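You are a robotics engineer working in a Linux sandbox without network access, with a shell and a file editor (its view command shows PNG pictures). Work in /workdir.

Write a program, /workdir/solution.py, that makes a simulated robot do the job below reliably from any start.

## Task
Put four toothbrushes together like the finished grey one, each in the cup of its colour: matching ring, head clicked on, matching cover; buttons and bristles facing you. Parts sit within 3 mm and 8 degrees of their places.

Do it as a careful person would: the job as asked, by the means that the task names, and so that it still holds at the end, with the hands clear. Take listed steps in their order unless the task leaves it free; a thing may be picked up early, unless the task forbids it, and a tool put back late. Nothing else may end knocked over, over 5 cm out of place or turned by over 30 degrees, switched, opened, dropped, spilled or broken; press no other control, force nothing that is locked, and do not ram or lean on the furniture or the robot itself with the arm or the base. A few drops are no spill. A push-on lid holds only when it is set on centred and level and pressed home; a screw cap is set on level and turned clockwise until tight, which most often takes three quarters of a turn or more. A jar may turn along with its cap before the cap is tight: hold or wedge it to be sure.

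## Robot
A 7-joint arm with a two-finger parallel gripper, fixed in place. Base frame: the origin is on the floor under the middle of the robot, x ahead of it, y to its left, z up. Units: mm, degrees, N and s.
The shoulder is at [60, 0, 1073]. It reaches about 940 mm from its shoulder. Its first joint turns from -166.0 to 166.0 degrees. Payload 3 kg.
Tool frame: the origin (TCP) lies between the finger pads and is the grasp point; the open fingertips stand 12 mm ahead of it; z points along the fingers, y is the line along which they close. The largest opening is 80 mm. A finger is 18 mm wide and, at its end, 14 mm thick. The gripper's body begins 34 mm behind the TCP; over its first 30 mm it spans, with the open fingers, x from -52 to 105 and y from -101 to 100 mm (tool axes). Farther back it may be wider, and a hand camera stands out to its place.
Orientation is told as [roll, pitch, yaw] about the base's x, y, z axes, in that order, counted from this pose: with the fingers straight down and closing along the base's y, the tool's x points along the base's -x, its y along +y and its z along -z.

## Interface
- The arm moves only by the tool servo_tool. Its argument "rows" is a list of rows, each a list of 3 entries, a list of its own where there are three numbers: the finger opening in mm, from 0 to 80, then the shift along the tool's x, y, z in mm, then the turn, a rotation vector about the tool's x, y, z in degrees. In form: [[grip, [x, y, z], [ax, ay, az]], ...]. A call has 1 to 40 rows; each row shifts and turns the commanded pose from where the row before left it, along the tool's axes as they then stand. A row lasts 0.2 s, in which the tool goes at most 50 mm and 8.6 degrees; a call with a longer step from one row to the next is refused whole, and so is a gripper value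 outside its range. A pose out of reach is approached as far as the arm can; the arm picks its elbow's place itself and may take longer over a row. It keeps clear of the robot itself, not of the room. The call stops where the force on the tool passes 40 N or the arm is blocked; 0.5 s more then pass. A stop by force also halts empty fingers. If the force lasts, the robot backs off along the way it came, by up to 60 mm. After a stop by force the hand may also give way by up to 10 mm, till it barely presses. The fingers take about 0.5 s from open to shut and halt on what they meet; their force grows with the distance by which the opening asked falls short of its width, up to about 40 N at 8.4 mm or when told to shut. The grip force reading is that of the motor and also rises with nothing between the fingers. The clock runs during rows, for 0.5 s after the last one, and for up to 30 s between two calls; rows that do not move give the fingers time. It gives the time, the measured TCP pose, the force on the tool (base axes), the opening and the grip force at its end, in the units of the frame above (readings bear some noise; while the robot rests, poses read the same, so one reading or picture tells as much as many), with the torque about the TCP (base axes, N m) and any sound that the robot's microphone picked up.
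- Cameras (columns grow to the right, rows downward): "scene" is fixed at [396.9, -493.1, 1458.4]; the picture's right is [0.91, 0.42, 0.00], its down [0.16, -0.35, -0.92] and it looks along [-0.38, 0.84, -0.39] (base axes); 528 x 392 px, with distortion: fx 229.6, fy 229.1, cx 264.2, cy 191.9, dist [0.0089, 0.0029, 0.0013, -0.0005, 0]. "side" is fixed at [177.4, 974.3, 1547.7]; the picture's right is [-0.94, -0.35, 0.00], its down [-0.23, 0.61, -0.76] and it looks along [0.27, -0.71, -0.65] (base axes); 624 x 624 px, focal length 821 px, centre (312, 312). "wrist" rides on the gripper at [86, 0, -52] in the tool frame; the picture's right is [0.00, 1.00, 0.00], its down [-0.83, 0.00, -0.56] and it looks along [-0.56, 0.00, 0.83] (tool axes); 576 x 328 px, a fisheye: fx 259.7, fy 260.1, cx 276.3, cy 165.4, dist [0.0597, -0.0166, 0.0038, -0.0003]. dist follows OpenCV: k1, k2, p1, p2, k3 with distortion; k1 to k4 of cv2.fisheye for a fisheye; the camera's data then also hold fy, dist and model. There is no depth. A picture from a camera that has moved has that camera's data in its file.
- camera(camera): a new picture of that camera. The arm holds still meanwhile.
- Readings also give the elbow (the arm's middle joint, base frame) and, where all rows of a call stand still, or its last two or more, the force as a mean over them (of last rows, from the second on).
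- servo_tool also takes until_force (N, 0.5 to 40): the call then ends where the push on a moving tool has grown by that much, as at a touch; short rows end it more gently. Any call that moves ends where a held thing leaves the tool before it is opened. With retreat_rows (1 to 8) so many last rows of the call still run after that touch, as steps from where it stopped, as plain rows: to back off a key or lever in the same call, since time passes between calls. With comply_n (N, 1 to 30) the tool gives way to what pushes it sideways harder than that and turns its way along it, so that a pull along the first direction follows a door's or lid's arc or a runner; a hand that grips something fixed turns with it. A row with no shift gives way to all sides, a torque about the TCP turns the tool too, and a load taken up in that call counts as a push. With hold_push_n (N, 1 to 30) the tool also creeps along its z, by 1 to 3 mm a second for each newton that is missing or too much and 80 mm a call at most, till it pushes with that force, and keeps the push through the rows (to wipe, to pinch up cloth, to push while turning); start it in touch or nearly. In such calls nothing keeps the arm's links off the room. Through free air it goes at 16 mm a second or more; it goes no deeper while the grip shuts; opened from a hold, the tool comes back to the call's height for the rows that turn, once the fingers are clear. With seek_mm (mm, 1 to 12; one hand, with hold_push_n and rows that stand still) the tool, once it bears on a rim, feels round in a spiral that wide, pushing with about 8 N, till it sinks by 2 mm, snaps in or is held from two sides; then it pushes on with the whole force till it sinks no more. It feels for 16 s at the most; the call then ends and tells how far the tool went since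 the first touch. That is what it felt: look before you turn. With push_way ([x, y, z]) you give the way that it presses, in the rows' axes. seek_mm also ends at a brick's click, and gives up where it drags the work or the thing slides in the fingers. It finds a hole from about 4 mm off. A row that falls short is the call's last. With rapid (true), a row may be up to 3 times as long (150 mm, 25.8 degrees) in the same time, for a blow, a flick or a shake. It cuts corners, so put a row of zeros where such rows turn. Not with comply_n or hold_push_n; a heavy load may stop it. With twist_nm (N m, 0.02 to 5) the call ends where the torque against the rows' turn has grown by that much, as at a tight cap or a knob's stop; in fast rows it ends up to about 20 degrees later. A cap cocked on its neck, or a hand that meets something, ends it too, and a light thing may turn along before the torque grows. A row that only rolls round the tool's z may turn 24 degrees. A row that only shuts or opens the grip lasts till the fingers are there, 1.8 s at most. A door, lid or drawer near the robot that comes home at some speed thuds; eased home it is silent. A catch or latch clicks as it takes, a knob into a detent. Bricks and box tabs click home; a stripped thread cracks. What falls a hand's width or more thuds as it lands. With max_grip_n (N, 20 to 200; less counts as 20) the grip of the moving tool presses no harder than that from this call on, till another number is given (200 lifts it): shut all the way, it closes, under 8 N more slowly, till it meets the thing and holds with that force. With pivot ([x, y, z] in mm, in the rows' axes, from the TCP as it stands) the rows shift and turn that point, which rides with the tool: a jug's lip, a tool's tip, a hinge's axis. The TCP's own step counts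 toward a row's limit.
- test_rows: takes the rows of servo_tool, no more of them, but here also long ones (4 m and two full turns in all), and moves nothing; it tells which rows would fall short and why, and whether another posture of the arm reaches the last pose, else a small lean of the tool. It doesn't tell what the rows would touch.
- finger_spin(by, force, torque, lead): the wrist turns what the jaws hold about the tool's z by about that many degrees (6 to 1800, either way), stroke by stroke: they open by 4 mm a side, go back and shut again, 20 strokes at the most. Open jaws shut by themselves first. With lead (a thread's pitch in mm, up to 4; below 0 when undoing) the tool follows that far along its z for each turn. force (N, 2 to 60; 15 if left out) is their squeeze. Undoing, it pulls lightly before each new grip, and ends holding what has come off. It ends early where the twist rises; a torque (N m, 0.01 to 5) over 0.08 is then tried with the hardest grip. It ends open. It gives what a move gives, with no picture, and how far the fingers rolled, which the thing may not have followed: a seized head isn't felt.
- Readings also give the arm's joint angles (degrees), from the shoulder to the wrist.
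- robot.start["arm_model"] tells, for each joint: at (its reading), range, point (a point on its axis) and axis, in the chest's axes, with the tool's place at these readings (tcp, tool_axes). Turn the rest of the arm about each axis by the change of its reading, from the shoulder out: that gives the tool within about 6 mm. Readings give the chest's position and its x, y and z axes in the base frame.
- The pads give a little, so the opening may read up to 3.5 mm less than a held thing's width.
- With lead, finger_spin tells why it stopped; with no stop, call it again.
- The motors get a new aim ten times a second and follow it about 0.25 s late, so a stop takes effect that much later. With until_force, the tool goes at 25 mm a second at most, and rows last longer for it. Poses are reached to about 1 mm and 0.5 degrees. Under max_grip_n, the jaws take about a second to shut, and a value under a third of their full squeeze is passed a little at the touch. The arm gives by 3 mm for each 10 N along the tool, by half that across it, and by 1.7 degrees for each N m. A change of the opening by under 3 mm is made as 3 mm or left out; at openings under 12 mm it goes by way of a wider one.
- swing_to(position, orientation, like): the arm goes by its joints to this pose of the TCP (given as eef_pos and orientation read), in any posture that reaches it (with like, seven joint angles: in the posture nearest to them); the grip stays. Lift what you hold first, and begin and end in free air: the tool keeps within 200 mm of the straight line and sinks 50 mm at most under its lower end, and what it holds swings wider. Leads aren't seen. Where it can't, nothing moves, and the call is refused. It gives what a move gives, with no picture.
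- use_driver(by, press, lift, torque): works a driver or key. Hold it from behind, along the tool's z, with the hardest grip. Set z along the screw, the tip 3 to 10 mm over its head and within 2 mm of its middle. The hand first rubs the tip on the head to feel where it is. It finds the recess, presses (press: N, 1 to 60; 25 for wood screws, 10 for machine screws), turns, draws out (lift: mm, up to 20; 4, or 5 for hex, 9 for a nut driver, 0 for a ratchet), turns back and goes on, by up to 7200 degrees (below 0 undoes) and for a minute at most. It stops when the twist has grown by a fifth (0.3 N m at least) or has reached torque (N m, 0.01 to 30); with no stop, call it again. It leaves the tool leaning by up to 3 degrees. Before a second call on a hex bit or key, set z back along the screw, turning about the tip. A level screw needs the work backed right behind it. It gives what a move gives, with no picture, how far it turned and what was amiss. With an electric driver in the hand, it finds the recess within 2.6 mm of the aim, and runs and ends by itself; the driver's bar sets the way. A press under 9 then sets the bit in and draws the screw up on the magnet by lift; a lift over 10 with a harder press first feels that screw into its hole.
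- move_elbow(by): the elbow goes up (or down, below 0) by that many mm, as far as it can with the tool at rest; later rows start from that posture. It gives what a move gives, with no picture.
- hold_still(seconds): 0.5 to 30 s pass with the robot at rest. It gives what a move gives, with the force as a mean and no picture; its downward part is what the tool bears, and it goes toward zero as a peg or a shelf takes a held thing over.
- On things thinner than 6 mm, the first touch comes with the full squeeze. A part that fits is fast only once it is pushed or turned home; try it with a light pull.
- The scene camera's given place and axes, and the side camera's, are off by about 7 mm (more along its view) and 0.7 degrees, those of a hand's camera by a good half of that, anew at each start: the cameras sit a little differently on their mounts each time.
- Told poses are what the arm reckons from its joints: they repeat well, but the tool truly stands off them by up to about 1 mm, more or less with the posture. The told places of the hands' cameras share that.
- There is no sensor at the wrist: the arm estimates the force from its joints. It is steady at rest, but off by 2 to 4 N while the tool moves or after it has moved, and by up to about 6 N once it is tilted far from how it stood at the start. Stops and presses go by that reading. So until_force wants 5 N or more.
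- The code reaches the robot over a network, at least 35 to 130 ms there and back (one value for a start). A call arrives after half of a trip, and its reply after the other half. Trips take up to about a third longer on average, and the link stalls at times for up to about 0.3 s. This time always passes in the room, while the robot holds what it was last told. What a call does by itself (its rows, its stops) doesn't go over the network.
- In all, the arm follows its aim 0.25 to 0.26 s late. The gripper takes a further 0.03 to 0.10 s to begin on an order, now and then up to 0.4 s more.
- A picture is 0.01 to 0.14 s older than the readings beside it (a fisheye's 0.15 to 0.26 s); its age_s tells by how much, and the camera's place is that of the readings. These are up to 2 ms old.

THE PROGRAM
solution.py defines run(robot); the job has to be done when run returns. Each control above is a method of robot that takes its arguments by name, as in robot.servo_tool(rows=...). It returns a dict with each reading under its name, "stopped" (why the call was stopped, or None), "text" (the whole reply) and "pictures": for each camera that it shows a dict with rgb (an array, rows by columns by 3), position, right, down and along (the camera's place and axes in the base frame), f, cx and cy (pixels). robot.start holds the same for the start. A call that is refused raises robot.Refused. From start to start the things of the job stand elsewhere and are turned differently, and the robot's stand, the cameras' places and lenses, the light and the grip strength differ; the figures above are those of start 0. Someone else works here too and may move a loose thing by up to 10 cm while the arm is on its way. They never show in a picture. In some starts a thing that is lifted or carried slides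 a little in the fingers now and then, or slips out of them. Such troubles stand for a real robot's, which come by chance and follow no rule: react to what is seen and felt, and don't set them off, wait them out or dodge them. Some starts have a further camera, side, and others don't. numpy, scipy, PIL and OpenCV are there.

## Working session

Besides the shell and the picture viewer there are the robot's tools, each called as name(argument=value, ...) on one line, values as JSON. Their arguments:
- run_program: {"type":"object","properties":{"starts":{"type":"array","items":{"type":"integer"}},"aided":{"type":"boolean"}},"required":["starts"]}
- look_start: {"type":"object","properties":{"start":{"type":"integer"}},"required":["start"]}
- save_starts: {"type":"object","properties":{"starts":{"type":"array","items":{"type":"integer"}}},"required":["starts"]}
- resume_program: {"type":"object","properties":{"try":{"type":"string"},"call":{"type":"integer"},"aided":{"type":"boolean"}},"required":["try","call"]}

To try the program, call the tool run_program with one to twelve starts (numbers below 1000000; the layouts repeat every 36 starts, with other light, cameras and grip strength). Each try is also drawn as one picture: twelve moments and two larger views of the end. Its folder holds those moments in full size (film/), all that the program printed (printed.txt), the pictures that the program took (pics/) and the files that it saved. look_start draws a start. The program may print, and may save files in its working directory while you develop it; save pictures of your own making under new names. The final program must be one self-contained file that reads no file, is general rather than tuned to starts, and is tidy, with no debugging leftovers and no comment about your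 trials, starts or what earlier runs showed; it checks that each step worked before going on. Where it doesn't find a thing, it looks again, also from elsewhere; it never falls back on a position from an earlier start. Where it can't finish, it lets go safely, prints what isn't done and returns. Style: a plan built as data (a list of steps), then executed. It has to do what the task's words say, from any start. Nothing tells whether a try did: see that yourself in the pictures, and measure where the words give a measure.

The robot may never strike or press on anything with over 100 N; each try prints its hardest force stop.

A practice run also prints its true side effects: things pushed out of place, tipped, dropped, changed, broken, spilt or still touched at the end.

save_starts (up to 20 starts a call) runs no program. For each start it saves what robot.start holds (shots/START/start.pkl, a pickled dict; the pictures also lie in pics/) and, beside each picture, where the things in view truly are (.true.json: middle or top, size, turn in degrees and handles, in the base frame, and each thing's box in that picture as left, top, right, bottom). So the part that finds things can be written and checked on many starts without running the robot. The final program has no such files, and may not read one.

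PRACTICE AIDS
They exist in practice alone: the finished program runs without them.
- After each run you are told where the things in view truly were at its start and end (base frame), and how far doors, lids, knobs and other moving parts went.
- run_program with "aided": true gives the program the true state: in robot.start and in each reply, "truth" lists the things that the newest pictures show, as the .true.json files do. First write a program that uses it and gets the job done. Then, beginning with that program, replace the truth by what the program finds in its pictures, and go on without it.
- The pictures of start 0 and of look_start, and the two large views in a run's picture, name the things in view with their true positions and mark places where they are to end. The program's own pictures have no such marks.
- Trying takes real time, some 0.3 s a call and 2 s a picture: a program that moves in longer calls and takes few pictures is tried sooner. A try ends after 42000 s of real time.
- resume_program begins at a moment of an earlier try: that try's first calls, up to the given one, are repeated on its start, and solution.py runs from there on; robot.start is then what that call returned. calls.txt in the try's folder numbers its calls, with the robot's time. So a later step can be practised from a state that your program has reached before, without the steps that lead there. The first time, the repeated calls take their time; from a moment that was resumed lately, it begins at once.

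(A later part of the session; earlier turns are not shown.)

```bash
cd /workdir && wc -l src/*.py && cat solution.py
```

```text
  176 src/a_base.py
  436 src/b_view.py
  146 src/c_arm.py
  210 src/d_room.py
  349 src/e_scene.py
  356 src/f_work.py
 1673 total
import sys; sys.path.insert(0,'/workdir')
import sol,rec,traceback,numpy,os,pickle
def run(robot):
    sys.stdout=open('log.txt','w',buffering=1); numpy.set_printoptions(suppress=True,linewidth=200,legacy='1.25')
    if robot.start.get('t',1)>0:
        w=pickle.load(open('/workdir/resume.pkl','rb'))
        def init(s,r): s.__dict__=w.__dict__; s.arm.robot=r
        sol.Worker.__init__=init
        def explore(s): pass
        sol.Worker.explore=explore
    if os.path.exists('/workdir/hack.py'): exec(open('/workdir/hack.py').read(),sol.__dict__)
    try: sol.run(rec.Recorder(robot))
    except Exception: print(traceback.format_exc())
```

```bash
cd /workdir && cat src/a_base.py src/b_view.py
```

```text
"""Assemble four toothbrushes in the cups of their colours.

The wrist camera surveys the worktop and part models are fitted to the outlines in its pictures.
A plan (a list of steps) is built from that and then executed. Every step looks at its part again,
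picks a grasp that clears the surroundings, and is checked by touch and by sight.
Units are mm, degrees and N; poses are 4 x 4 matrices in the base frame.
"""
import itertools
from collections import Counter, namedtuple
from contextlib import suppress
from dataclasses import dataclass, replace

import cv2
import numpy as np
from numpy.linalg import inv, norm
from scipy import ndimage, optimize
from scipy.spatial.transform import Rotation

# ---------------------------------------------------------------- geometry

X, Y, Z = np.eye(3)


def unit(v):
    return v / (norm(v, axis=-1, keepdims=True) + 1e-12)


def shift(v):
    pose = np.eye(4)
    pose[:3, 3] = v
    return pose


def turn(rotvec):
    pose = np.eye(4)
    pose[:3, :3] = cv2.Rodrigues(np.radians(rotvec, dtype=float))[0]
    return pose


def turn_about(point, rotvec):
    return shift(point) @ turn(rotvec) @ shift(-point)


def rotvec_of(pose):
    return Rotation.from_matrix(pose[:3, :3]).as_rotvec(degrees=True)


def tilt_between(a, b):
    """The shortest rotation vector that takes direction a to direction b."""
    axis = np.cross(a, b)
    return unit(axis) * np.degrees(np.arctan2(norm(axis), a @ b))


def moved_to(pose, position):
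    return shift(position - pose[:3, 3]) @ pose


def apply(pose, points):
    return points @ pose[:3, :3].T + pose[:3, 3]


def bearing(v):
    return np.degrees(np.arctan2(v[1], v[0]))


def heading(angle):
    return turn(angle * Z)[:3, 0]


def wrap(angle):
    return (angle + 180) % 360 - 180


def depth_inside(points, point):
    """How far a point is inside the hull of the points, seen from above."""
    return cv2.pointPolygonTest(cv2.convexHull(points[:, :2].astype(np.float32)), point[:2].tolist(), True)


def lattice(*axes):
    return np.stack(np.meshgrid(*axes, indexing="ij"), -1).astype(float)


def box(xs, ys, zs):
    return lattice(xs, ys, zs).reshape(-1, 3)


def lathe(*profile):
    """Points of a round body, from (radius, height) pairs."""
    angles = np.linspace(0, 2 * np.pi, 36, endpoint=False)
    return np.array([(r * np.cos(a), r * np.sin(a), z) for r, z in profile for a in angles])


# ---------------------------------------------------------------- parts

COLOURS = ("yellow", "pink", "teal", "blue")

# A part's frame has its origin under its foot, z along its axis and its front towards -y.
#   pieces: its convex bodies, whose outline shows above the height `hidden` while it stands
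#   extras: further bodies that only take up room
#   marks:  flat patches of another tint, with the way that they face; the first is on its front
#   seat:   where its foot belongs on the part below it, and `entry`: how far it slides on
Shape = namedtuple("Shape", "size pieces hidden extras marks seat entry", defaults=(-1, [], [], (0, 0, 0), 0))
Mark = namedtuple("Mark", "tint corners normal")
SHAPES = {
    "cup": Shape((38, 38, 26), [lathe((17.5, 0), (19.2, 26))], hidden=16),
    "handle": Shape((27, 27, 135), [lathe((13.5, 0), (13.5, 105), (12.9, 115), (12, 122), (11, 131), (9.7, 135))],
                    hidden=36, extras=[lathe((4, 135), (4, 166))],
                    marks=[Mark("white", box((-6, 6), (-14.2, -12.3), (53, 103)), -Y)],
                    entry=27),
    "ring": Shape((19, 19, 9), [lathe((9.5, 0), (9.5, 9))], seat=(0, 0, 135), entry=31),
    "head": Shape((14, 14, 84), [lathe((7, 0), (7, 24), (4, 36))],
                  extras=[box((-6.3, 6.3), (-12, 3), (60, 84))],
                  marks=[Mark("blue", box((-1.8, 1.8), (-12, -11.5), (63.5, 81.3)), -Y),
                         Mark("blue", box((-1.8, 1.8), (-12, -3.2), (80.5, 81.3)), Z)],
                  seat=(0, 0, 9), entry=22),
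    "cover": Shape((17.5, 20.8, 28.8), [box((-8.75, 8.75), (-10.4, 10.4), (0, 28.8))],
                   seat=(0, -4.5, 57.6), entry=27),
}
KINDS = tuple(SHAPES)  # from the bottom up
NECK = lathe((3.5, 38), (3.5, 58))  # of a head; it shows well only when that lies


@dataclass(eq=False)
class Part:
    kind: str
    colour: str
    pose: np.ndarray
    match: float = 0.0  # the share of its outline that the last fit found

    def __str__(self):
        return f"{self.colour} {self.kind}"

    @property
    def shape(self):
        return SHAPES[self.kind]

    @property
    def foot(self):
        return self.pose[:3, 3]

    @property
    def axis(self):
        return self.pose[:3, 2]

    @property
    def centre(self):
        return self.foot + self.axis * self.shape.size[2] / 2

    @property
    def upright(self):
        return self.axis[2] > .995

    @property
    def fallen(self):
        return self.axis[2] < .8

    @property
    def small(self):
        return self.kind in ("ring", "cover")

    @property
    def tint(self):
        return "pale" if self.colour == "white" and self.fallen else self.colour

    @property
    def bodies(self):
        return [apply(self.pose, body) for body in self.shape.pieces + self.shape.extras]

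    def turned(self, rotvec):
        """Its pose after a turn about its centre."""
        return turn_about(self.centre, rotvec) @ self.pose

    def seat_on(self, below):
        return below.pose @ shift(self.shape.seat)


# ---------------------------------------------------------------- pictures

def ramp(x, low, high):
    return np.clip((x - low) / (high - low), 0, 1)


# How much a pixel is of a tint, from a = log(red / green) and b = log(blue / green), both taken
# against the worktop.
TINTS = {
    "yellow": lambda a, b: ramp(-b, .3, .65) * ramp(a, .6, .4),
    "pink": lambda a, b: ramp(a + b / 2, .1, .3) * ramp(b + a / 3, -.05, .08),
    "teal": lambda a, b: ramp(-a, .12, .32) * ramp(b + a / 2, .12, 0),
    "blue": lambda a, b: ramp(b - a, .22, .45) * ramp(b + a / 2, 0, .1) * ramp(-a, 0, .1),
    "white": lambda a, b: ramp(np.hypot(a + .02, b - .03), .26, .1),
    "wood": lambda a, b: ramp(np.hypot(a - .13, (b + .28) * .6), .14, .06),
}


def chroma(rgb):
    level = np.log(rgb + np.float32(4))
    return level[..., ::2] - level[..., 1:2]


def sample(image, pixels):
    flat = pixels.reshape(len(pixels), -1, 2).astype(np.float32)
    values = cv2.remap(image, flat, None, cv2.INTER_LINEAR, borderMode=cv2.BORDER_REPLICATE)
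    return values.reshape(pixels.shape[:-1] + image.shape[2:]).astype(np.float32)


def told_pose(picture):
    pose = shift(picture["position"])
    axes = np.column_stack([picture[name] for name in ("right", "down", "along")])
    pose[:3, :3] = Rotation.from_matrix(axes).as_matrix()
    return pose


class Camera:
    """What is learnt about the wrist camera: its pose on the tool and its colour cast."""

    def __init__(self, picture, tool):
        self.told_mount = self.mount = inv(tool) @ told_pose(picture)
        self.cast = np.ones(3, np.float32)

    def learn_cast(self, views):
        pixels = np.concatenate([view.rgb[view.clear][::7] for view in views])
        bright = pixels[:, 2] >= np.percentile(pixels[:, 2], 70)
        self.cast = np.exp(np.insert(np.median(chroma(pixels[bright]), axis=0), 1, 0))

    def learn_place(self, views):
        """Shift the mount until the edges of the dark finger pads fall where they are seen."""
        view = views[-1]
        grey = np.median([v.rgb.mean(2) for v in views], axis=0).astype(np.float32)
        half = view.opening / 2
        edges = [((8.75, half + 2, 9.45), (8.75, half + 7, 9.45), Z),
                 ((-8.75, half + 2, -5.47), (-8.75, half + 6, -5.47), -Z),
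                 ((8.75, half + 9.38, -3), (8.75, half + 9.38, 7), Y),
                 ((-8.75, half + .1, -4), (-8.75, half + .1, -2), -Y)]
        sides = np.array([(1, 1, 1), (1, -1, 1)])
        points = np.concatenate([np.linspace(a, b, 6) * s for a, b, _ in edges for s in sides])
        outward = np.repeat([n * s for _, _, n in edges for s in sides], 6, axis=0)

        def misfit(offsets, width):
            at = points - np.reshape(offsets, (-1, 1, 3))
            inner, outer = (sample(grey, view.project(apply(view.tool, at + k * width * outward)))
                            for k in (-1, 1))
            return ((inner - outer) / (inner + outer + 40) ** .5).mean(1)

        offsets = box(*[np.arange(-12, 12.1, 1.0)] * 3)
        rough = offsets[misfit(offsets, 1.5).argmin()]
        simplex = rough + np.vstack([np.zeros(3), np.eye(3)]) * .5
        best = optimize.minimize(lambda offset: misfit(offset, .6)[0], rough, method="Nelder-Mead",
                                 options={"initial_simplex": simplex, "xatol": .02})
        self.mount = shift(best.x) @ self.mount


class View:
    """One picture of the wrist camera, with its fisheye geometry."""

    def __init__(self, picture, opening, camera):
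        self.rgb = np.ascontiguousarray(picture["rgb"], np.uint8)
        self.tool = told_pose(picture) @ inv(camera.told_mount)
        self.opening, self.camera = opening, camera
        self.focal = np.array([picture["f"], picture["fy"]])
        self.middle = np.array([picture["cx"], picture["cy"]])
        self.lens = np.append(np.asarray(picture["dist"])[3::-1], 1)
        self.inside, self.clear = self._masks()
        self._tints = {}

    @property
    def pose(self):
        return self.tool @ self.camera.mount

    def tint(self, colour):
        if colour not in self._tints:
            self._tints[colour] = self._paleness() if colour == "pale" else self._hue(colour)
        return self._tints[colour]

    def _hue(self, colour):
        return TINTS[colour](*cv2.split(cv2.GaussianBlur(chroma(self.rgb / self.camera.cast), (0, 0), .7)))

    def specks(self, colour):
        """How thickly small things of a colour lie around each pixel."""
        small = cv2.morphologyEx(cv2.GaussianBlur(self.tint(colour), (0, 0), 2), cv2.MORPH_TOPHAT, np.ones((21, 21)))
        return cv2.GaussianBlur(small ** 2 * self.clear, (0, 0), 16)

    def _paleness(self):
        """Pale is what is white, and brighter or cooler than what lies around it."""
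        level = np.log(self.rgb + np.float32(4))
        pale = cv2.GaussianBlur(2 * level[..., 2] - level[..., 0], (0, 0), .7)
        around = cv2.medianBlur(np.clip(pale * 40, 0, 255).astype(np.uint8), 81) / np.float32(40)
        return self.tint("white") * np.clip((pale - around) / .3, 0, 1.5)

    def project(self, points):
        pose = self.pose
        local = (points - pose[:3, 3]) @ pose[:3, :3]
        radius = np.hypot(local[..., 0], local[..., 1]) + 1e-9
        angle = np.arctan2(radius, local[..., 2])
        scale = angle * np.polyval(self.lens, np.minimum(angle, 1.5) ** 2) / radius
        return local[..., :2] * scale[..., None] * self.focal + self.middle

    def ray(self, pixel):
        flat = (pixel - self.middle) / self.focal
        angle = norm(flat)
        for _ in range(6):
            angle = norm(flat) / np.polyval(self.lens, angle ** 2)
        return self.pose[:3, :3] @ np.append(unit(flat) * np.sin(angle), np.cos(angle))

    def _masks(self):
        """The pixels inside the lens circle, and those of them that the hand does not cover."""
        mask = np.zeros(self.rgb.shape[:2], np.uint8)
        cv2.circle(mask, self.middle.astype(int), int(1.1 * self.focal[0]), 1, -1)
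        mask = np.pad(mask[5:-26, 5:-5], ((5, 26), (5, 5)))
        inside = mask > 0
        half = self.opening / 2
        finger = np.vstack([box((-13, 13), (half - 4, half + 16), (13,)),
                            box((-15, 15), (half - 4, half + 32), (-20, -45))])
        for side in (1, -1):
            pixels = self.project(apply(self.tool, finger * (1, side, 1)))
            cv2.fillConvexPoly(mask, cv2.convexHull(pixels.astype(np.int32)), 0)
        return inside, mask > 0

    def shows(self, pixels, held=False):
        mask = self.inside if held else self.clear
        columns, rows = (np.clip(pixels[..., k], 0, mask.shape[1 - k] - 1).astype(int) for k in (0, 1))
        return mask[rows, columns]

    def outline(self, body):
        """Points along the outline of a convex body, their pixels and their outward normals."""
        rays = body - self.pose[:3, 3]
        ahead = unit(rays.mean(0))
        across = unit(np.cross(ahead, self.pose[:3, 1]))
        flat = rays @ np.column_stack([across, np.cross(ahead, across)]) / (rays @ ahead)[:, None]
        hull = cv2.convexHull((flat * 1000).astype(np.float32), returnPoints=False)[:, 0]
        loop = body[np.append(hull, hull[0])]
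        lengths = np.append(0, np.cumsum(norm(np.diff(self.project(loop), axis=0), axis=1)))
        stations = np.linspace(.3, lengths[-1], int(np.clip(lengths[-1] / 2, 12, 120)), endpoint=False)
        points, onward = (np.column_stack([np.interp(stations + step, lengths, c) for c in loop.T])
                          for step in (0, .05))
        pixels = self.project(points)
        normals = unit(self.project(onward) - pixels)[:, ::-1] * (1, -1)
        return points, pixels, normals * np.sign(((pixels - pixels.mean(0)) * normals).sum())

    def slopes(self, points, normals):
        """The pixels that each point moves along its normal for a mm along x, y and z."""
        moved = self.project(points + .01 * np.eye(3)[:, None]) - self.project(points)
        return (moved * normals).sum(2).T * 100

    def edges(self, pixels, normals, colour, reach):
        """How far along each normal the colour ends, in pixels, and whether it clearly does."""
        steps = np.arange(-reach - 4, reach + 4.1, .5)
        across = pixels[:, None] + steps[:, None] * normals[:, None]
        strips = sample(self.rgb, across)
        kernel = np.sign(np.arange(6, -7, -1)) / 6
        drop = ndimage.correlate1d(sample(self.tint(colour), across), kernel, axis=1)[:, 8:-8]
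        at = (drop - .01 * abs(steps[8:-8])).argmax(1) + 8
        for _ in range(2):
            window = strips[np.arange(len(at))[:, None], at[:, None] + np.arange(-5, 6)]
            window = window - window[:, -2:].mean(1, keepdims=True)
            step = window[:, :2].mean(1, keepdims=True)
            filled = np.clip((window * step).sum(2) / ((step ** 2).sum(2) + 1e-6), -.2, 1.2)
            offsets = steps[at] + (filled[:, 1:-1].sum(1) - 4.5) / 2
            at = np.clip(np.rint((offsets - steps[0]) * 2).astype(int), 5, len(steps) - 6)
        return offsets, drop.max(1) > .45


# ---------------------------------------------------------------- fitting and finding

# How far a pose may be off: three shifts and three turns.
LOOSE = (20, 20, 20, 30, 30, 30)
LEVEL = (20, 20, 20, .02, .02, 30)
SIDEWAYS = (20, 20, .02, .02, .02, .02)
WIDE = (8, 6, 4, 3, 2, 2)  # how many pixels away edges are looked for, round by round


def facing(part, mark, view):
    """How squarely a mark faces the camera."""
    return unit(apply(inv(part.pose), view.pose[:3, 3]) - mark.corners.mean(0)) @ mark.normal


def outline_errors(part, view, reach, held=False):
    """The outline points found in a view, their errors in pixels, the pixels that each one moves
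    for a mm of shift, and how many points were looked for."""
    if not view.shows(view.project(part.centre), held=True):
        return np.zeros((0, 3)), np.zeros(0), np.zeros((0, 3)), 0
    bodies = [(part.tint, piece) for piece in part.shape.pieces]
    if part.tint == "pale":
        bodies.append((part.tint, NECK))
    if part.tint == "white":  # too faint against the worktop to go by alone
        bodies += [mark[:2] for mark in part.shape.marks if facing(part, mark, view) > .3]
    results = []
    for colour, body in bodies:
        points, pixels, normals = view.outline(apply(part.pose, body))
        results.append((points, pixels, normals, *view.edges(pixels, normals, colour, reach)))
    points, pixels, normals, errors, found = (np.concatenate(column) for column in zip(*results))
    wanted = view.shows(pixels, held) & (part.fallen | ((points - part.foot) @ part.axis > part.shape.hidden))
    found &= wanted
    return points[found], errors[found], view.slopes(points, normals)[found], wanted.sum()


def motion_slopes(points, slopes, frame):
    """Pixels per mm and per degree of a motion of the points along and about a frame's axes."""
    turns = np.radians(np.cross(points - frame[:3, 3], slopes))
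    return np.hstack([slopes @ frame[:3, :3], turns @ frame[:3, :3]])


def motion(step):
    return shift(step[:3]) @ turn(step[3:6])


def rate(part, views, held=False):
    """The share of a part's outline that is where its pose says, in the better half of the views."""
    shares = []
    for view in views:
        _, errors, slopes, wanted = outline_errors(part, view, 2, held)
        if wanted > 8:
            shares.append((abs(errors) < .6 + .4 * norm(slopes, axis=1)).sum() / wanted)
    return np.mean(sorted(shares)[len(shares) // 3:]) if shares else 0.0


def fit(parts, views, freedom, reaches=(6, 4, 3, 2, 2), axes=np.eye(4), held=False, calibrate=False):
    """Move the parts, and with `calibrate` the camera's mount, until the outlines match the views.

    `freedom` is counted along `axes`. A seventh unknown of each part takes up the blur of its edge.
    """
    mount_freedom = (.3, .3, .02, 1, 1, 1) if calibrate else (1e-4,) * 6
    stiffness = np.concatenate([np.tile([*freedom, .1], len(parts)), mount_freedom]) ** -2.0
    total = np.zeros(len(stiffness))
    for reach in reaches:
        matrix, pull = np.diag(stiffness), -stiffness * total
        frames = [moved_to(axes, part.centre) for part in parts]
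        for (k, part), view in itertools.product(enumerate(parts), views):
            points, errors, slopes, wanted = outline_errors(part, view, reach, held)
            if len(errors) <= .15 * wanted:
                continue
            errors = errors - total[7 * k + 6]
            rows = np.column_stack([motion_slopes(points, slopes, frames[k]), np.ones(len(errors)),
                                    -motion_slopes(points, slopes, view.tool)])
            weighted = rows.T / (1 + (errors / (reach ** 2 / 8)) ** 2)
            index = np.r_[7 * k:7 * k + 7, -6:0]
            matrix[np.ix_(index, index)] += weighted @ rows
            pull[index] += weighted @ errors
        step = np.linalg.solve(matrix, pull)
        total += step
        for k, part in enumerate(parts):
            change = frames[k] @ motion(step[7 * k:]) @ inv(frames[k])
            part.pose = change @ part.pose
            if part.kind != "cover":  # a round outline tells nothing of the spin
                part.pose = part.turned(-(rotvec_of(change) @ part.axis) * part.axis)
        if calibrate:
            views[0].camera.mount = motion(step[-6:]) @ views[0].camera.mount
    for part in parts:
        part.match = rate(part, views, held)


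def nearest_views(views, point, count):
    showing = [view for view in views if view.shows(view.project(point))]
    return sorted(showing, key=lambda view: norm(view.pose[:3, 3] - point))[:count]


def votes(views, points, colours):
    """For each colour, the share of the views in which each point has it."""
    tints = np.zeros((len(colours),) + points.shape[:-1], np.float32)
    count = np.zeros(points.shape[:-1], np.float32)
    for view in views:
        pixels = view.project(points)
        shown = view.shows(pixels)
        count += shown
        for k, colour in enumerate(colours):
            tints[k] += shown * sample(view.tint(colour), pixels)
    return tints / np.maximum(count, min(3, len(views)))


def peaks(share, points, radii, height):
    """The places where votes between two radii, over some height, stand out; the plainest first."""
    cell, layer = norm(points[1, 0, 0] - points[0, 0, 0]), norm(points[0, 0, 1] - points[0, 0, 0])
    distance = norm(lattice(*[np.arange(-12, 13)] * 2), axis=-1) * cell
    lump, around = ((low <= distance) & (distance <= high) for low, high in (radii, radii[1] + np.array([4, 13])))
    contrast = cv2.filter2D(share, -1, lump / lump.sum() - around / around.sum())
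    contrast = ndimage.uniform_filter1d(contrast, int(height / layer) | 1, mode="constant")
    window = [int(18 / cell) | 1] * 2 + [int((height + 20) / layer) | 1]
    best = (contrast == ndimage.maximum_filter(contrast, window)) & (contrast > .12)
    return points[best][np.argsort(-contrast[best])]


# The attitudes in which each kind of part may rest, from which fits are started.
STANDING = [np.eye(4)]
RESTING = {
    "ring": STANDING + [turn(a * Z) @ turn(90 * X) for a in range(0, 180, 45)]
    + [turn(a * Z) @ turn(40 * X) for a in range(0, 360, 90)],
    "cover": [turn(a * Z) @ turn(side) for side in (0 * X, 90 * X, 90 * Y) for a in range(0, 180, 45)],
}


def best_of(trials):
    return max(trials, key=lambda trial: trial.match)


def recognise(kind, colour, place, attitudes, views):
    """The best fit of such a part with its centre near a place."""
    views, rough = nearest_views(views, place, 8), SIDEWAYS if kind == "head" else LEVEL
    middle = shift(-Z * SHAPES[kind].size[2] / 2)
    trials = [Part(kind, colour, shift(place) @ attitude @ middle) for attitude in attitudes]
    fit(trials, views, rough, (7, 5, 3))
    trials = sorted(trials, key=lambda trial: -trial.match)[:4]
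    fit(trials, views, LOOSE if trials[0].small else rough, (4, 3, 3, 2, 2))
    return best_of(trials)


def recognise_fallen(kind, colour, place, views):
    """The best fit of a long part that lies or leans through a place."""
    views = nearest_views(views, place, 8)
    width, _, length = SHAPES[kind].size
    along = np.linspace(4, length - 4, 12)
    probes = np.vstack([box((0, -width / 2 - 5, width / 2 + 5), (0,), along), box((0,), (0,), (-8, length + 8))])
    poses = np.array([turn(angle * Z) @ turn(tilt * X)
                      for angle in range(0, 360, 5) for tilt in (12, 24, 36, 48, 60, 72, 81, 88)])
    poses = np.vstack([shift(place) @ poses @ shift(-height * Z) for height in along])
    points = probes @ poses[:, :3, :3].transpose(0, 2, 1) + poses[:, None, :3, 3]
    part = Part(kind, colour, poses[-1])
    scores = votes(views, points, [part.tint])[0] ** 2 @ np.repeat((1, -.5, -1), (12, 24, 2))
    part.pose = poses[scores.argmax()]
    settle(part, views)
    return part


def levelled(part):
    """A copy of a part, tipped onto the face that it is nearest to resting on."""
    faces = np.vstack([part.pose[:3, :3].T, -part.pose[:3, :3].T])
    if part.kind != "cover":
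        faces = np.array([part.axis, -part.axis, unit(Z - part.axis * part.axis[2])])
    return replace(part, pose=part.turned(tilt_between(faces[faces[:, 2].argmax()], Z)))


def settle(part, views):
    """Fit a resting part anew, from about where it was."""
    best = fit_resting(part, views) if part.small or not part.fallen else part
    if part.small and best.match < .75:
        afresh = recognise(part.kind, part.colour, best.centre, RESTING[part.kind], views)
        best = best_of([best, fit_resting(afresh, views)])
    if not (part.small or best.upright):
        best = fit_tipped(best, views)
    part.pose, part.match = best.pose, best.match
    if (part.kind == "ring" and part.axis[2] < 0
            or part.kind == "cover" and end_brightness(part, 1, views) < end_brightness(part, 0, views)):
        part.pose = part.turned(180 * part.pose[:3, 0])


def fit_resting(part, views):
    """A part is taken to be on one of its faces unless a lean fits clearly better."""
    leaning = replace(part)
    fit([leaning], views, LOOSE, WIDE)
    trials = [levelled(part), levelled(leaning), replace(leaning, pose=leaning.turned(tilt_between(leaning.axis, Z)))]
    lean = norm(rotvec_of(inv(leaning.pose) @ trials[1].pose))
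    if part.kind == "head" and part.upright:
        del trials[1:]
        fit(trials, views, SIDEWAYS, WIDE)
    else:
        fit(trials, views, LEVEL, WIDE)
    best = best_of(trials)
    return leaning if lean > (15 if part.kind == "ring" else 6) and leaning.match > best.match + .08 else best


def fit_tipped(part, views):
    """A long part that leans or lies: try it shifted lengthwise and end for end. Its foot is plain."""
    poses = [part.pose]
    if part.fallen:
        poses.append(part.turned(180 * unit(np.cross(part.axis, Z))))
        poses = [pose @ turn((bearing(pose[2]) + 90) * Z) for pose in poses]
    trials = [replace(part, pose=pose @ shift(along * Z)) for pose in poses for along in (0, -9, 9)]
    fit(trials, views, LOOSE, WIDE)
    foot = box((-4, 0, 4), (0,), range(3, 33, 4))
    return max(trials, key=lambda trial: trial.match * votes(views, apply(trial.pose, foot), [part.tint]).mean()
               ** part.fallen)


def end_brightness(cover, end, views):
    """How bright a cover's foot (0) or top (1) is against the rest of it; the open end is dark."""
    patch = apply(cover.pose, box((-3, 0, 3), (-4, 0, 4), (end * 28.8,)))
    whole = apply(cover.pose, box((-7, 0, 7), (-9, 0, 9), (4, 11, 18, 25)))
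    ratios = [np.mean(sample(view.rgb, view.project(patch))) / np.mean(sample(view.rgb, view.project(whole)))
              for view in nearest_views(views, cover.centre, 10)
              if unit(view.pose[:3, 3] - cover.centre) @ cover.axis * (2 * end - 1) > .4]
    return np.median(ratios) if ratios else .6


def face(part, views):
    """Spin a handle or a head to where the mark on its front is seen; tells whether it is."""
    mark = part.shape.marks[0]
    inner = box(*np.linspace(mark.corners[0], mark.corners[-1], 6)[1:-1].T)
    trials = [replace(part, pose=part.pose @ turn(spin * Z)) for spin in range(0, 360, 6)]
    for trial in trials:
        seen, weight = 0, .2
        for view in views:
            pixels = view.project(apply(trial.pose, inner))
            square = ramp(facing(trial, mark, view), .2, .7) * view.shows(pixels).all()
            seen, weight = seen + square * sample(view.tint(mark.tint), pixels).mean(), weight + square
        trial.match = seen / weight
    best = max(trials, key=lambda trial: trial.match)
    if best.match > .2:
        part.pose = best.pose
    return best.match > .2


def spin_error(handle, view):
    """By how many degrees the button panel is further round than the handle's pose says."""
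    mark, spin = handle.shape.marks[0], 0.0
    for reach in (8, 4, 2):
        points, pixels, normals = view.outline(apply(handle.pose @ turn(spin * Z), mark.corners))
        errors, found = view.edges(pixels, -normals, handle.colour, reach)
        slopes = motion_slopes(points, view.slopes(points, -normals), handle.pose)[:, 5]
        sides = [found & (side * slopes > .5 * abs(slopes).max()) for side in (1, -1)]
        if min(side.sum() for side in sides) > 4:
            spin += np.mean([np.median(errors[side] / slopes[side]) for side in sides])
    return spin
```

```bash
cd /workdir && cat src/c_arm.py src/d_room.py
```

```text
# ---------------------------------------------------------------- the arm

DOWN = turn(180 * Y)  # the tool with its fingers down, at no yaw
SHOULDER = np.array([60.0, 0.0, 1073.0])
MIDDLE_YAW = 45  # the yaw, counted from the arm's bearing, with the last joint at mid-range
GENTLE, FIRM = 20, 200  # limits of the grip
EMPTY = 1.5  # shut fingers read less than this


class Setback(Exception):
    """Something did not go as it should."""


def tool_pose(position, yaw, tilt=(0, 0, 0)):
    return shift(position) @ turn(tilt) @ turn(yaw * Z) @ DOWN


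def tool_terms(pose):
    """The position, yaw and tilt of a pose, with the yaw wound as the last joint can take it."""
    tilt = tilt_between(-Z, pose[:3, 2])
    middle = bearing(pose[:3, 3] - SHOULDER) + MIDDLE_YAW
    return pose[:3, 3], middle + wrap(bearing(-(turn(-tilt) @ pose)[:3, 0]) - middle), tilt


def between(start, goal, step, swing):
    """Poses on the straight way to a goal, at most `step` mm and about `swing` degrees apart."""
    first, last = tool_terms(start), tool_terms(goal)
    length, yaw, tilt = (norm(b - a) for a, b in zip(first, last))
    count = int(max(length / step, np.hypot(yaw + tilt / 3, tilt) / swing)) + 1
    return [tool_pose(*(a + (b - a) * k / count for a, b in zip(first, last))) for k in range(1, count + 1)]


def wrist_and_elbow(pose, sway=0.0):
    """Roughly where the wrist and the elbow are for a tool pose, with the elbow up or swayed aside."""
    along = pose[:3, 2]
    back = pose[:3, 3] - 207 * along
    elbow = SHOULDER + 300 * Z
    for _ in range(2):
        wrist = back + 88 * unit(elbow - back - along * (along @ (elbow - back)))
        span, way = norm(wrist - SHOULDER), unit(wrist - SHOULDER)
        out = np.clip((span ** 2 + 327 ** 2 - 393 ** 2) / (2 * span), -327, 327)
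        up = unit(Z - way * way[2] + sway * (way[1] * X - way[0] * Y))
        elbow = SHOULDER + out * way + np.sqrt(327 ** 2 - out ** 2) * up
    return wrist, elbow


def stretch(pose):
    """How far the wrist is from the shoulder; the arm is straight at 720 mm."""
    return norm(wrist_and_elbow(pose)[0] - SHOULDER)


def comfortable(pose):
    """Whether the arm holds this pose well inside its reach and its joints' ranges."""
    wrist, elbow = wrist_and_elbow(pose)
    forearm = unit(wrist - elbow) @ pose[:3, :3]
    position, yaw, _ = tool_terms(pose)
    rolls = wrap(np.array([bearing(-forearm), yaw - bearing(position - SHOULDER)]) - MIDDLE_YAW)
    return 260 < norm(wrist - SHOULDER) < 695 and abs(rolls).max() < 146 and forearm[2] < .94


def within_reach(pose):
    """The pose, drawn in towards the robot and turned back as far as the arm needs."""
    position, yaw, tilt = tool_terms(pose)
    middle = bearing(position - SHOULDER) + MIDDLE_YAW
    pose = tool_pose(position, np.clip(yaw, middle - 138, middle + 138), tilt)
    while stretch(pose) > 680:
        pose = shift(5 * unit((SHOULDER - position) * (1, 1, 0))) @ pose
    return pose


class Arm:
    def __init__(self, robot):
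        self.robot = robot
        self.reading = robot.start
        self.grip = self.opening
        self.squeeze = GENTLE
        self.sounds = ""

    @property
    def pose(self):
        pose = shift(self.reading["eef_pos"])
        pose[:3, :3] = Rotation.from_euler("xyz", self.reading["orientation"], degrees=True).as_matrix()
        return pose @ DOWN

    @property
    def opening(self):
        return float(np.clip(self.reading["gripper_width"], 0, 80))

    def _rows(self, goals, step, swing):
        poses = [self.pose]
        for goal in goals:
            if len(poses) == 1 or not np.allclose(poses[-1], goal):
                poses += between(poses[-1], goal, step, swing) + [goal]
        changes = [inv(a) @ b for a, b in zip(poses, poses[1:])]
        return [[self.grip, change[:3, 3].tolist(), rotvec_of(change).tolist()] for change in changes]

    def _still(self, count):
        return [[self.grip, [0, 0, 0], [0, 0, 0]]] * count

    def _send(self, rows, **options):
        """Run rows; tells whether they were stopped."""
        for first in range(0, len(rows), 40):
            self.reading = self.robot.servo_tool(rows=rows[first:first + 40], max_grip_n=self.squeeze, **options)
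            self.sounds += str(self.reading.get("heard") or "")
            if self.reading["stopped"] or "out of reach" in self.reading["text"]:
                return True
        return False

    def can_reach(self, *goals):
        return "would fall short" not in self.robot.test_rows(rows=self._rows(goals, 300, 60))

    def move(self, *goals, step=40):
        """Go through free air and come to rest."""
        if self._send(self._rows(goals, step, 8) + self._still(2)):
            raise Setback(f"the arm fell short ({self.reading['stopped'] or 'out of reach'})")

    def lower(self, goal, force):
        """Line up over a goal and go slowly down to it, or until a touch of that force.
        Tells how far above the goal the tool ends."""
        lined_up = shift(max(self.height_over(goal) - 2, 0) * Z) @ goal
        self._send(self._rows([lined_up, goal], 4, 2), until_force=force)
        return self.height_over(goal)

    def height_over(self, pose):
        return self.pose[2, 3] - pose[2, 3]

    def rise(self, height):
        self.move(shift(height * Z) @ self.pose, step=12)

    def set_grip(self, opening, squeeze=GENTLE):
        self.grip, self.squeeze = float(min(opening, 80)), squeeze
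        self._send(self._still(4))

    def feels_something(self):
        """Shut the fingers; tells whether there is anything between them."""
        self.set_grip(0, self.squeeze)
        return self.opening > EMPTY

    def keep_elbow_up(self):
        usual = wrist_and_elbow(self.pose)[1]
        if norm(usual - self.reading["elbow"]) > 70:
            print("   elbow", round(norm(usual - self.reading["elbow"])), end=" ")
            self.reading = self.robot.move_elbow(by=float(max(usual[2] - self.reading["elbow"][2], 0) + 20))
            print(round(norm(usual - self.reading["elbow"])))


# ---------------------------------------------------------------- room for the hand

def shell(spacing, *ranges):
    """Points over the faces of a box."""
    points = box(*(np.linspace(low, high, int((high - low) / spacing) + 2) for low, high in ranges))
    return points[((points == points[0]) | (points == points[-1])).any(1)]


HAND_BOXES = np.array([((-19, 19), (-101, 101), (-100, -33)),  # the gripper's body
                       ((-52, -19), (-17, 17), (-100, -43)),  # its plug
                       ((19, 72), (-16, 16), (-100, -69)),  # the camera's stalk
                       ((72, 102), (-15, 15), (-100, -46))])  # the camera
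HAND = np.vstack([shell(7, *ranges) for ranges in HAND_BOXES]
                 + [lathe((30, -98), (40, -98), *((50, z) for z in range(-98, -260, -12)))])
FOREARM = shell(18, (-250, 50), (-58, 132), (-55, -20))
GAP = 6  # between an open finger and the part


def fingers(width, opening=0):
    """The room that the fingers take between holding that width and standing open around it."""
    inner, outer = width / 2, max(width / 2 + GAP, opening / 2)
    finger = np.vstack([shell(4, (-9, 9), (inner, outer + 14), (-10, 13)),
                        shell(6, (-11, 11), (inner, outer + 19), (-33, -10))])
    return np.vstack([finger, finger * (1, -1, 1)])


def forearm(tool):
    """The underside of the forearm and wrist, for the sways that the elbow usually takes."""
    points = []
    for sway in (-.22, .22):
        wrist, elbow = wrist_and_elbow(tool, sway)
        ahead = unit(wrist - elbow)
        left = unit(np.cross(ahead, tool[:3, 2]))
        points.append(wrist + FOREARM @ np.array([ahead, left, np.cross(ahead, left)]))
    return np.vstack(points)


class Terrain:
    """The heights of all that stands on the worktop, mm by mm, widened by a few margins."""

    MARGINS = np.array([1, 2, 3, 5, 8, 11, 15])
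    SPAN = 480  # from the middle to the edges

    def __init__(self, middle, bodies, blocked):
        self.corner, self.blocked = middle - self.SPAN, blocked
        heights = np.full((2 * self.SPAN,) * 2, middle[2], np.float32)
        for body in sorted(bodies, key=lambda body: body[:, 2].max()):
            outline = cv2.convexHull(np.rint(body - self.corner)[:, 1::-1].astype(np.int32))
            cv2.fillConvexPoly(heights, outline, body[:, 2].max())
        layers = [heights]
        for radius in np.diff(self.MARGINS, prepend=0):
            disc = cv2.getStructuringElement(cv2.MORPH_ELLIPSE, (2 * radius + 1,) * 2)
            layers.append(cv2.dilate(layers[-1], disc))
        self.layers = np.stack(layers[1:], -1)

    def gaps(self, points):
        """How far the lowest of the points is over the terrain, at each margin."""
        cells = np.clip(np.rint(points - self.corner)[:, :2], 0, len(self.layers) - 1).astype(int)
        return (points[:, 2:] - self.layers[cells[:, 0], cells[:, 1]]).min(0)

    def clearance(self, tool, finger_points):
        """The margin that the hand keeps at a pose, and so on the way straight down to it.
        The fingertips may come down to what is under them."""
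        kept = (self.gaps(apply(tool, finger_points)) > -2.5) & (self.gaps(apply(tool, HAND)) > self.MARGINS)
        return self.MARGINS[kept].max() if kept.any() and self.gaps(forearm(tool))[-2] > 0 else 0

    def failures(self, tool):
        """How often the hand was blocked on its way down to about this pose."""
        return sum(is_near(tool, shift((tool - pose)[2, 3] * Z) @ pose, 10, 25) for pose in self.blocked)

    def safe_height(self, tool, load):
        """The lowest height at which the tool, with the points `load`, keeps the widest margin."""
        points = np.vstack([apply(tool, load), apply(tool, HAND), forearm(tool)])
        return tool[2, 3] - self.gaps(points)[-1] + self.MARGINS[-1]

    def arch(self, start, goal, load):
        """The corners of the shortest arch over everything between two poses."""
        way = [start] + between(start, goal, 8, 4)
        heights = np.array([max(self.safe_height(pose, load), pose[2, 3]) for pose in way])
        corners = [0]
        while corners[-1] < len(way) - 1:
            rises = heights[corners[-1] + 1:] - heights[corners[-1]]
            corners.append(corners[-1] + 1 + np.argmax((rises - 1) / np.arange(1, len(rises) + 1)))
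        return [shift((heights[k] - way[k][2, 3]) * Z) @ way[k] for k in corners]

    def route(self, start, goal, load, front, worktop):
        """A short, low way between two poses that stays within reach and, if it can, over the
        worktop: direct, or round by the front."""
        best, least = None, np.inf
        for detour in (0, 70, 140):
            stops = [start] + [shift(detour * front) @ pose for pose in (start, goal) if detour] + [goal]
            corners = [corner for a, b in zip(stops, stops[1:]) for corner in self.arch(a, b, load)] + [goal]
            legs = np.diff([pose[:3, 3] for pose in [start] + corners], axis=0)
            beyond = max(max(stretch(pose) - 708, 260 - stretch(pose), 0) for pose in corners)
            overhang = sum(max(20 - depth_inside(worktop, pose[:3, 3]), 0) for pose in stops[1:-1])
            cost = norm(legs, axis=1).sum() + abs(legs[:, 2]).sum() / 2 + 100 * beyond + 5 * overhang
            if cost < least:
                best, least = corners, cost
        return best


# ---------------------------------------------------------------- choosing grasps

# Where a part can be pinched: the TCP's pose in the part's frame before the hand leans about its
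# closing axis, the width there, and a cost that is low where the pinch is deep and sure. A pinch
# that is not `exact` may turn the part, so it only serves to set it aside.
Pinch = namedtuple("Pinch", "pose width cost exact", defaults=(True,))
PINCHES = {
    "handle": [Pinch(tool_pose(height * Z, spin), width, cost) for spin in range(0, 360, 15)
               for height, width, cost in ((133.5, 23, 25), (116, 26.5, 3), (106, 27, 0))
               if height > 110 or abs(spin % 180 - 90) <= 45],
    "ring": [Pinch(tool_pose(4.5 * Z, spin), 19, 0) for spin in range(0, 360, 10)],
    "head": [Pinch(tool_pose(height * Z, spin), 12.5, (height - 68) + (spin - 90) / 10)
             for height in (68, 76) for spin in (90, 270)]
    + [Pinch(tool_pose((0, -4.5, 70), spin), 15, 25) for spin in (0, 180)],
    "fallen head": [Pinch(tool_pose(height * Z, spin), width, cost) for spin in (90, 270)
                    for height, width, cost in ((74, 22, 0), (14, 14, 0))],
    "fallen handle": [Pinch(tool_pose(height * Z, spin), 27, 0) for spin in (90, 270) for height in (20, 65, 106)],
    "cover": [Pinch(tool_pose(height * Z, spin), 17.5 if spin % 180 else 20.8, (height - 16) / 2)
              for height in (16, 23) for spin in range(0, 360, 90)]
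    + [Pinch(shift(14.4 * Z) @ turn(side * X), 28.8, 6) for side in (90, -90)],
}
Move = namedtuple("Move", "cost hold width exact goal")  # `hold` is the tool's pose in the part's frame
Goal = namedtuple("Goal", "cost pose")


def is_near(a, b, distance, angle):
    change = inv(a) @ b
    return norm(change[:3, 3]) < distance and norm(rotvec_of(change)) < angle


def tilt_cost(tool):
    return (np.degrees(np.arccos(np.clip(-tool[2, 2], -1, 1))) / 15) ** 2 if tool[2, 2] < -.35 else np.inf


def awkwardness(tool, finger_points, terrain):
    """The cost of bringing the tool to a pose: it grows with tilt, wrist roll and lack of room."""
    if tilt_cost(tool) == np.inf or not comfortable(tool):
        return np.inf
    position, yaw, _ = tool_terms(tool)
    roll = yaw - bearing(position - SHOULDER) - MIDDLE_YAW / 2
    room = terrain.clearance(tool, finger_points)
    return 40 / room + tilt_cost(tool) + (roll / 100) ** 2 + 25 * terrain.failures(tool) if room else np.inf


def leans(part, pinch):
    """The leans of the hand about its closing axis at which it stays clear of the part itself.
    A cover is not taken squarely across the pads, since it can wedge on one that way."""
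    outline = np.vstack([np.linspace(body, body * (1, 1, 0) + body[:, 2].min() * Z, 8).reshape(-1, 3)
                         for body in part.shape.pieces + part.shape.extras])
    for lean in range(-180, 180, 10 if part.upright else 5):
        hold = pinch.pose @ turn(lean * Y)
        if tilt_cost(part.pose @ hold) < np.inf and not (part.kind == "cover" and 80 < abs(lean) < 100):
            points = apply(inv(hold), outline)[:, None]
            if not ((HAND_BOXES[..., 0] < points) & (points < HAND_BOXES[..., 1])).all(2).any():
                yield lean


def pinches(part):
    """The pinches of a part's kind and, for a small part, inexact ones from all sides."""
    yield from PINCHES[f"fallen {part.kind}" if part.fallen and not part.small else part.kind]
    for yaw in range(0, 360, 15) if part.small else ():
        tool = tool_pose(part.centre, yaw)
        yield Pinch(inv(part.pose) @ tool, np.ptp(part.bodies[0] @ tool[:3, 1]), 10 if part.upright else 50, False)


def picks(part, terrain):
    """The ways to take hold of a part where it is, the best first. The fingertips stay above its
    underside, and above low things beside it."""
    lowest = min(body[:, 2].min() for body in part.bodies)
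    found = []
    for pinch in pinches(part):
        finger_points = fingers(pinch.width)
        square = part.pose @ pinch.pose
        up = unit(Z - square[:3, 1] * square[2, 1])  # along the pads
        for lean in leans(part, pinch) if up[2] > .8 else ():
            tips = apply(square @ turn(lean * Y), finger_points)
            least = max(0, lowest + .5 - tips[:, 2].min())
            for raised in np.unique(np.ceil(-2 - least - terrain.gaps(tips)[::2]).clip(0)):
                lift = (least + raised) / up[2]
                tool = shift(lift * up) @ square @ turn(lean * Y)
                if lift < 14 and (cost := awkwardness(tool, finger_points, terrain)) < np.inf:
                    cost += pinch.cost + lift / 3 + raised + 3 * (lean != 0)
                    found.append(Move(cost, inv(part.pose) @ tool, pinch.width, pinch.exact, None))
    return sorted(found, key=lambda move: move.cost)


def moves(ways, goals, terrain):
    """Those of the ways to take hold that also serve at one of the goals, the best first."""
    found, bound = [], np.inf
    for pick in ways:
        finger_points = fingers(pick.width)
        for goal in goals:
            cost, tool = pick.cost + goal.cost, goal.pose @ pick.hold
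            if cost + tilt_cost(tool) < bound:
                found.append(pick._replace(cost=cost + awkwardness(tool, finger_points, terrain), goal=goal.pose))
                bound = min(bound, found[-1].cost)
    return sorted((move for move in found if move.cost < np.inf), key=lambda move: move.cost)


def least_cost(options):
    return options[0].cost if options else np.inf


def seats(part, below):
    """All the poses in which a part sits right on the one below it."""
    spins = {"ring": range(0, 360, 15), "cover": (0, 180)}.get(part.kind, (0,))
    return [Goal(0, part.seat_on(below) @ turn(spin * Z)) for spin in spins]
```

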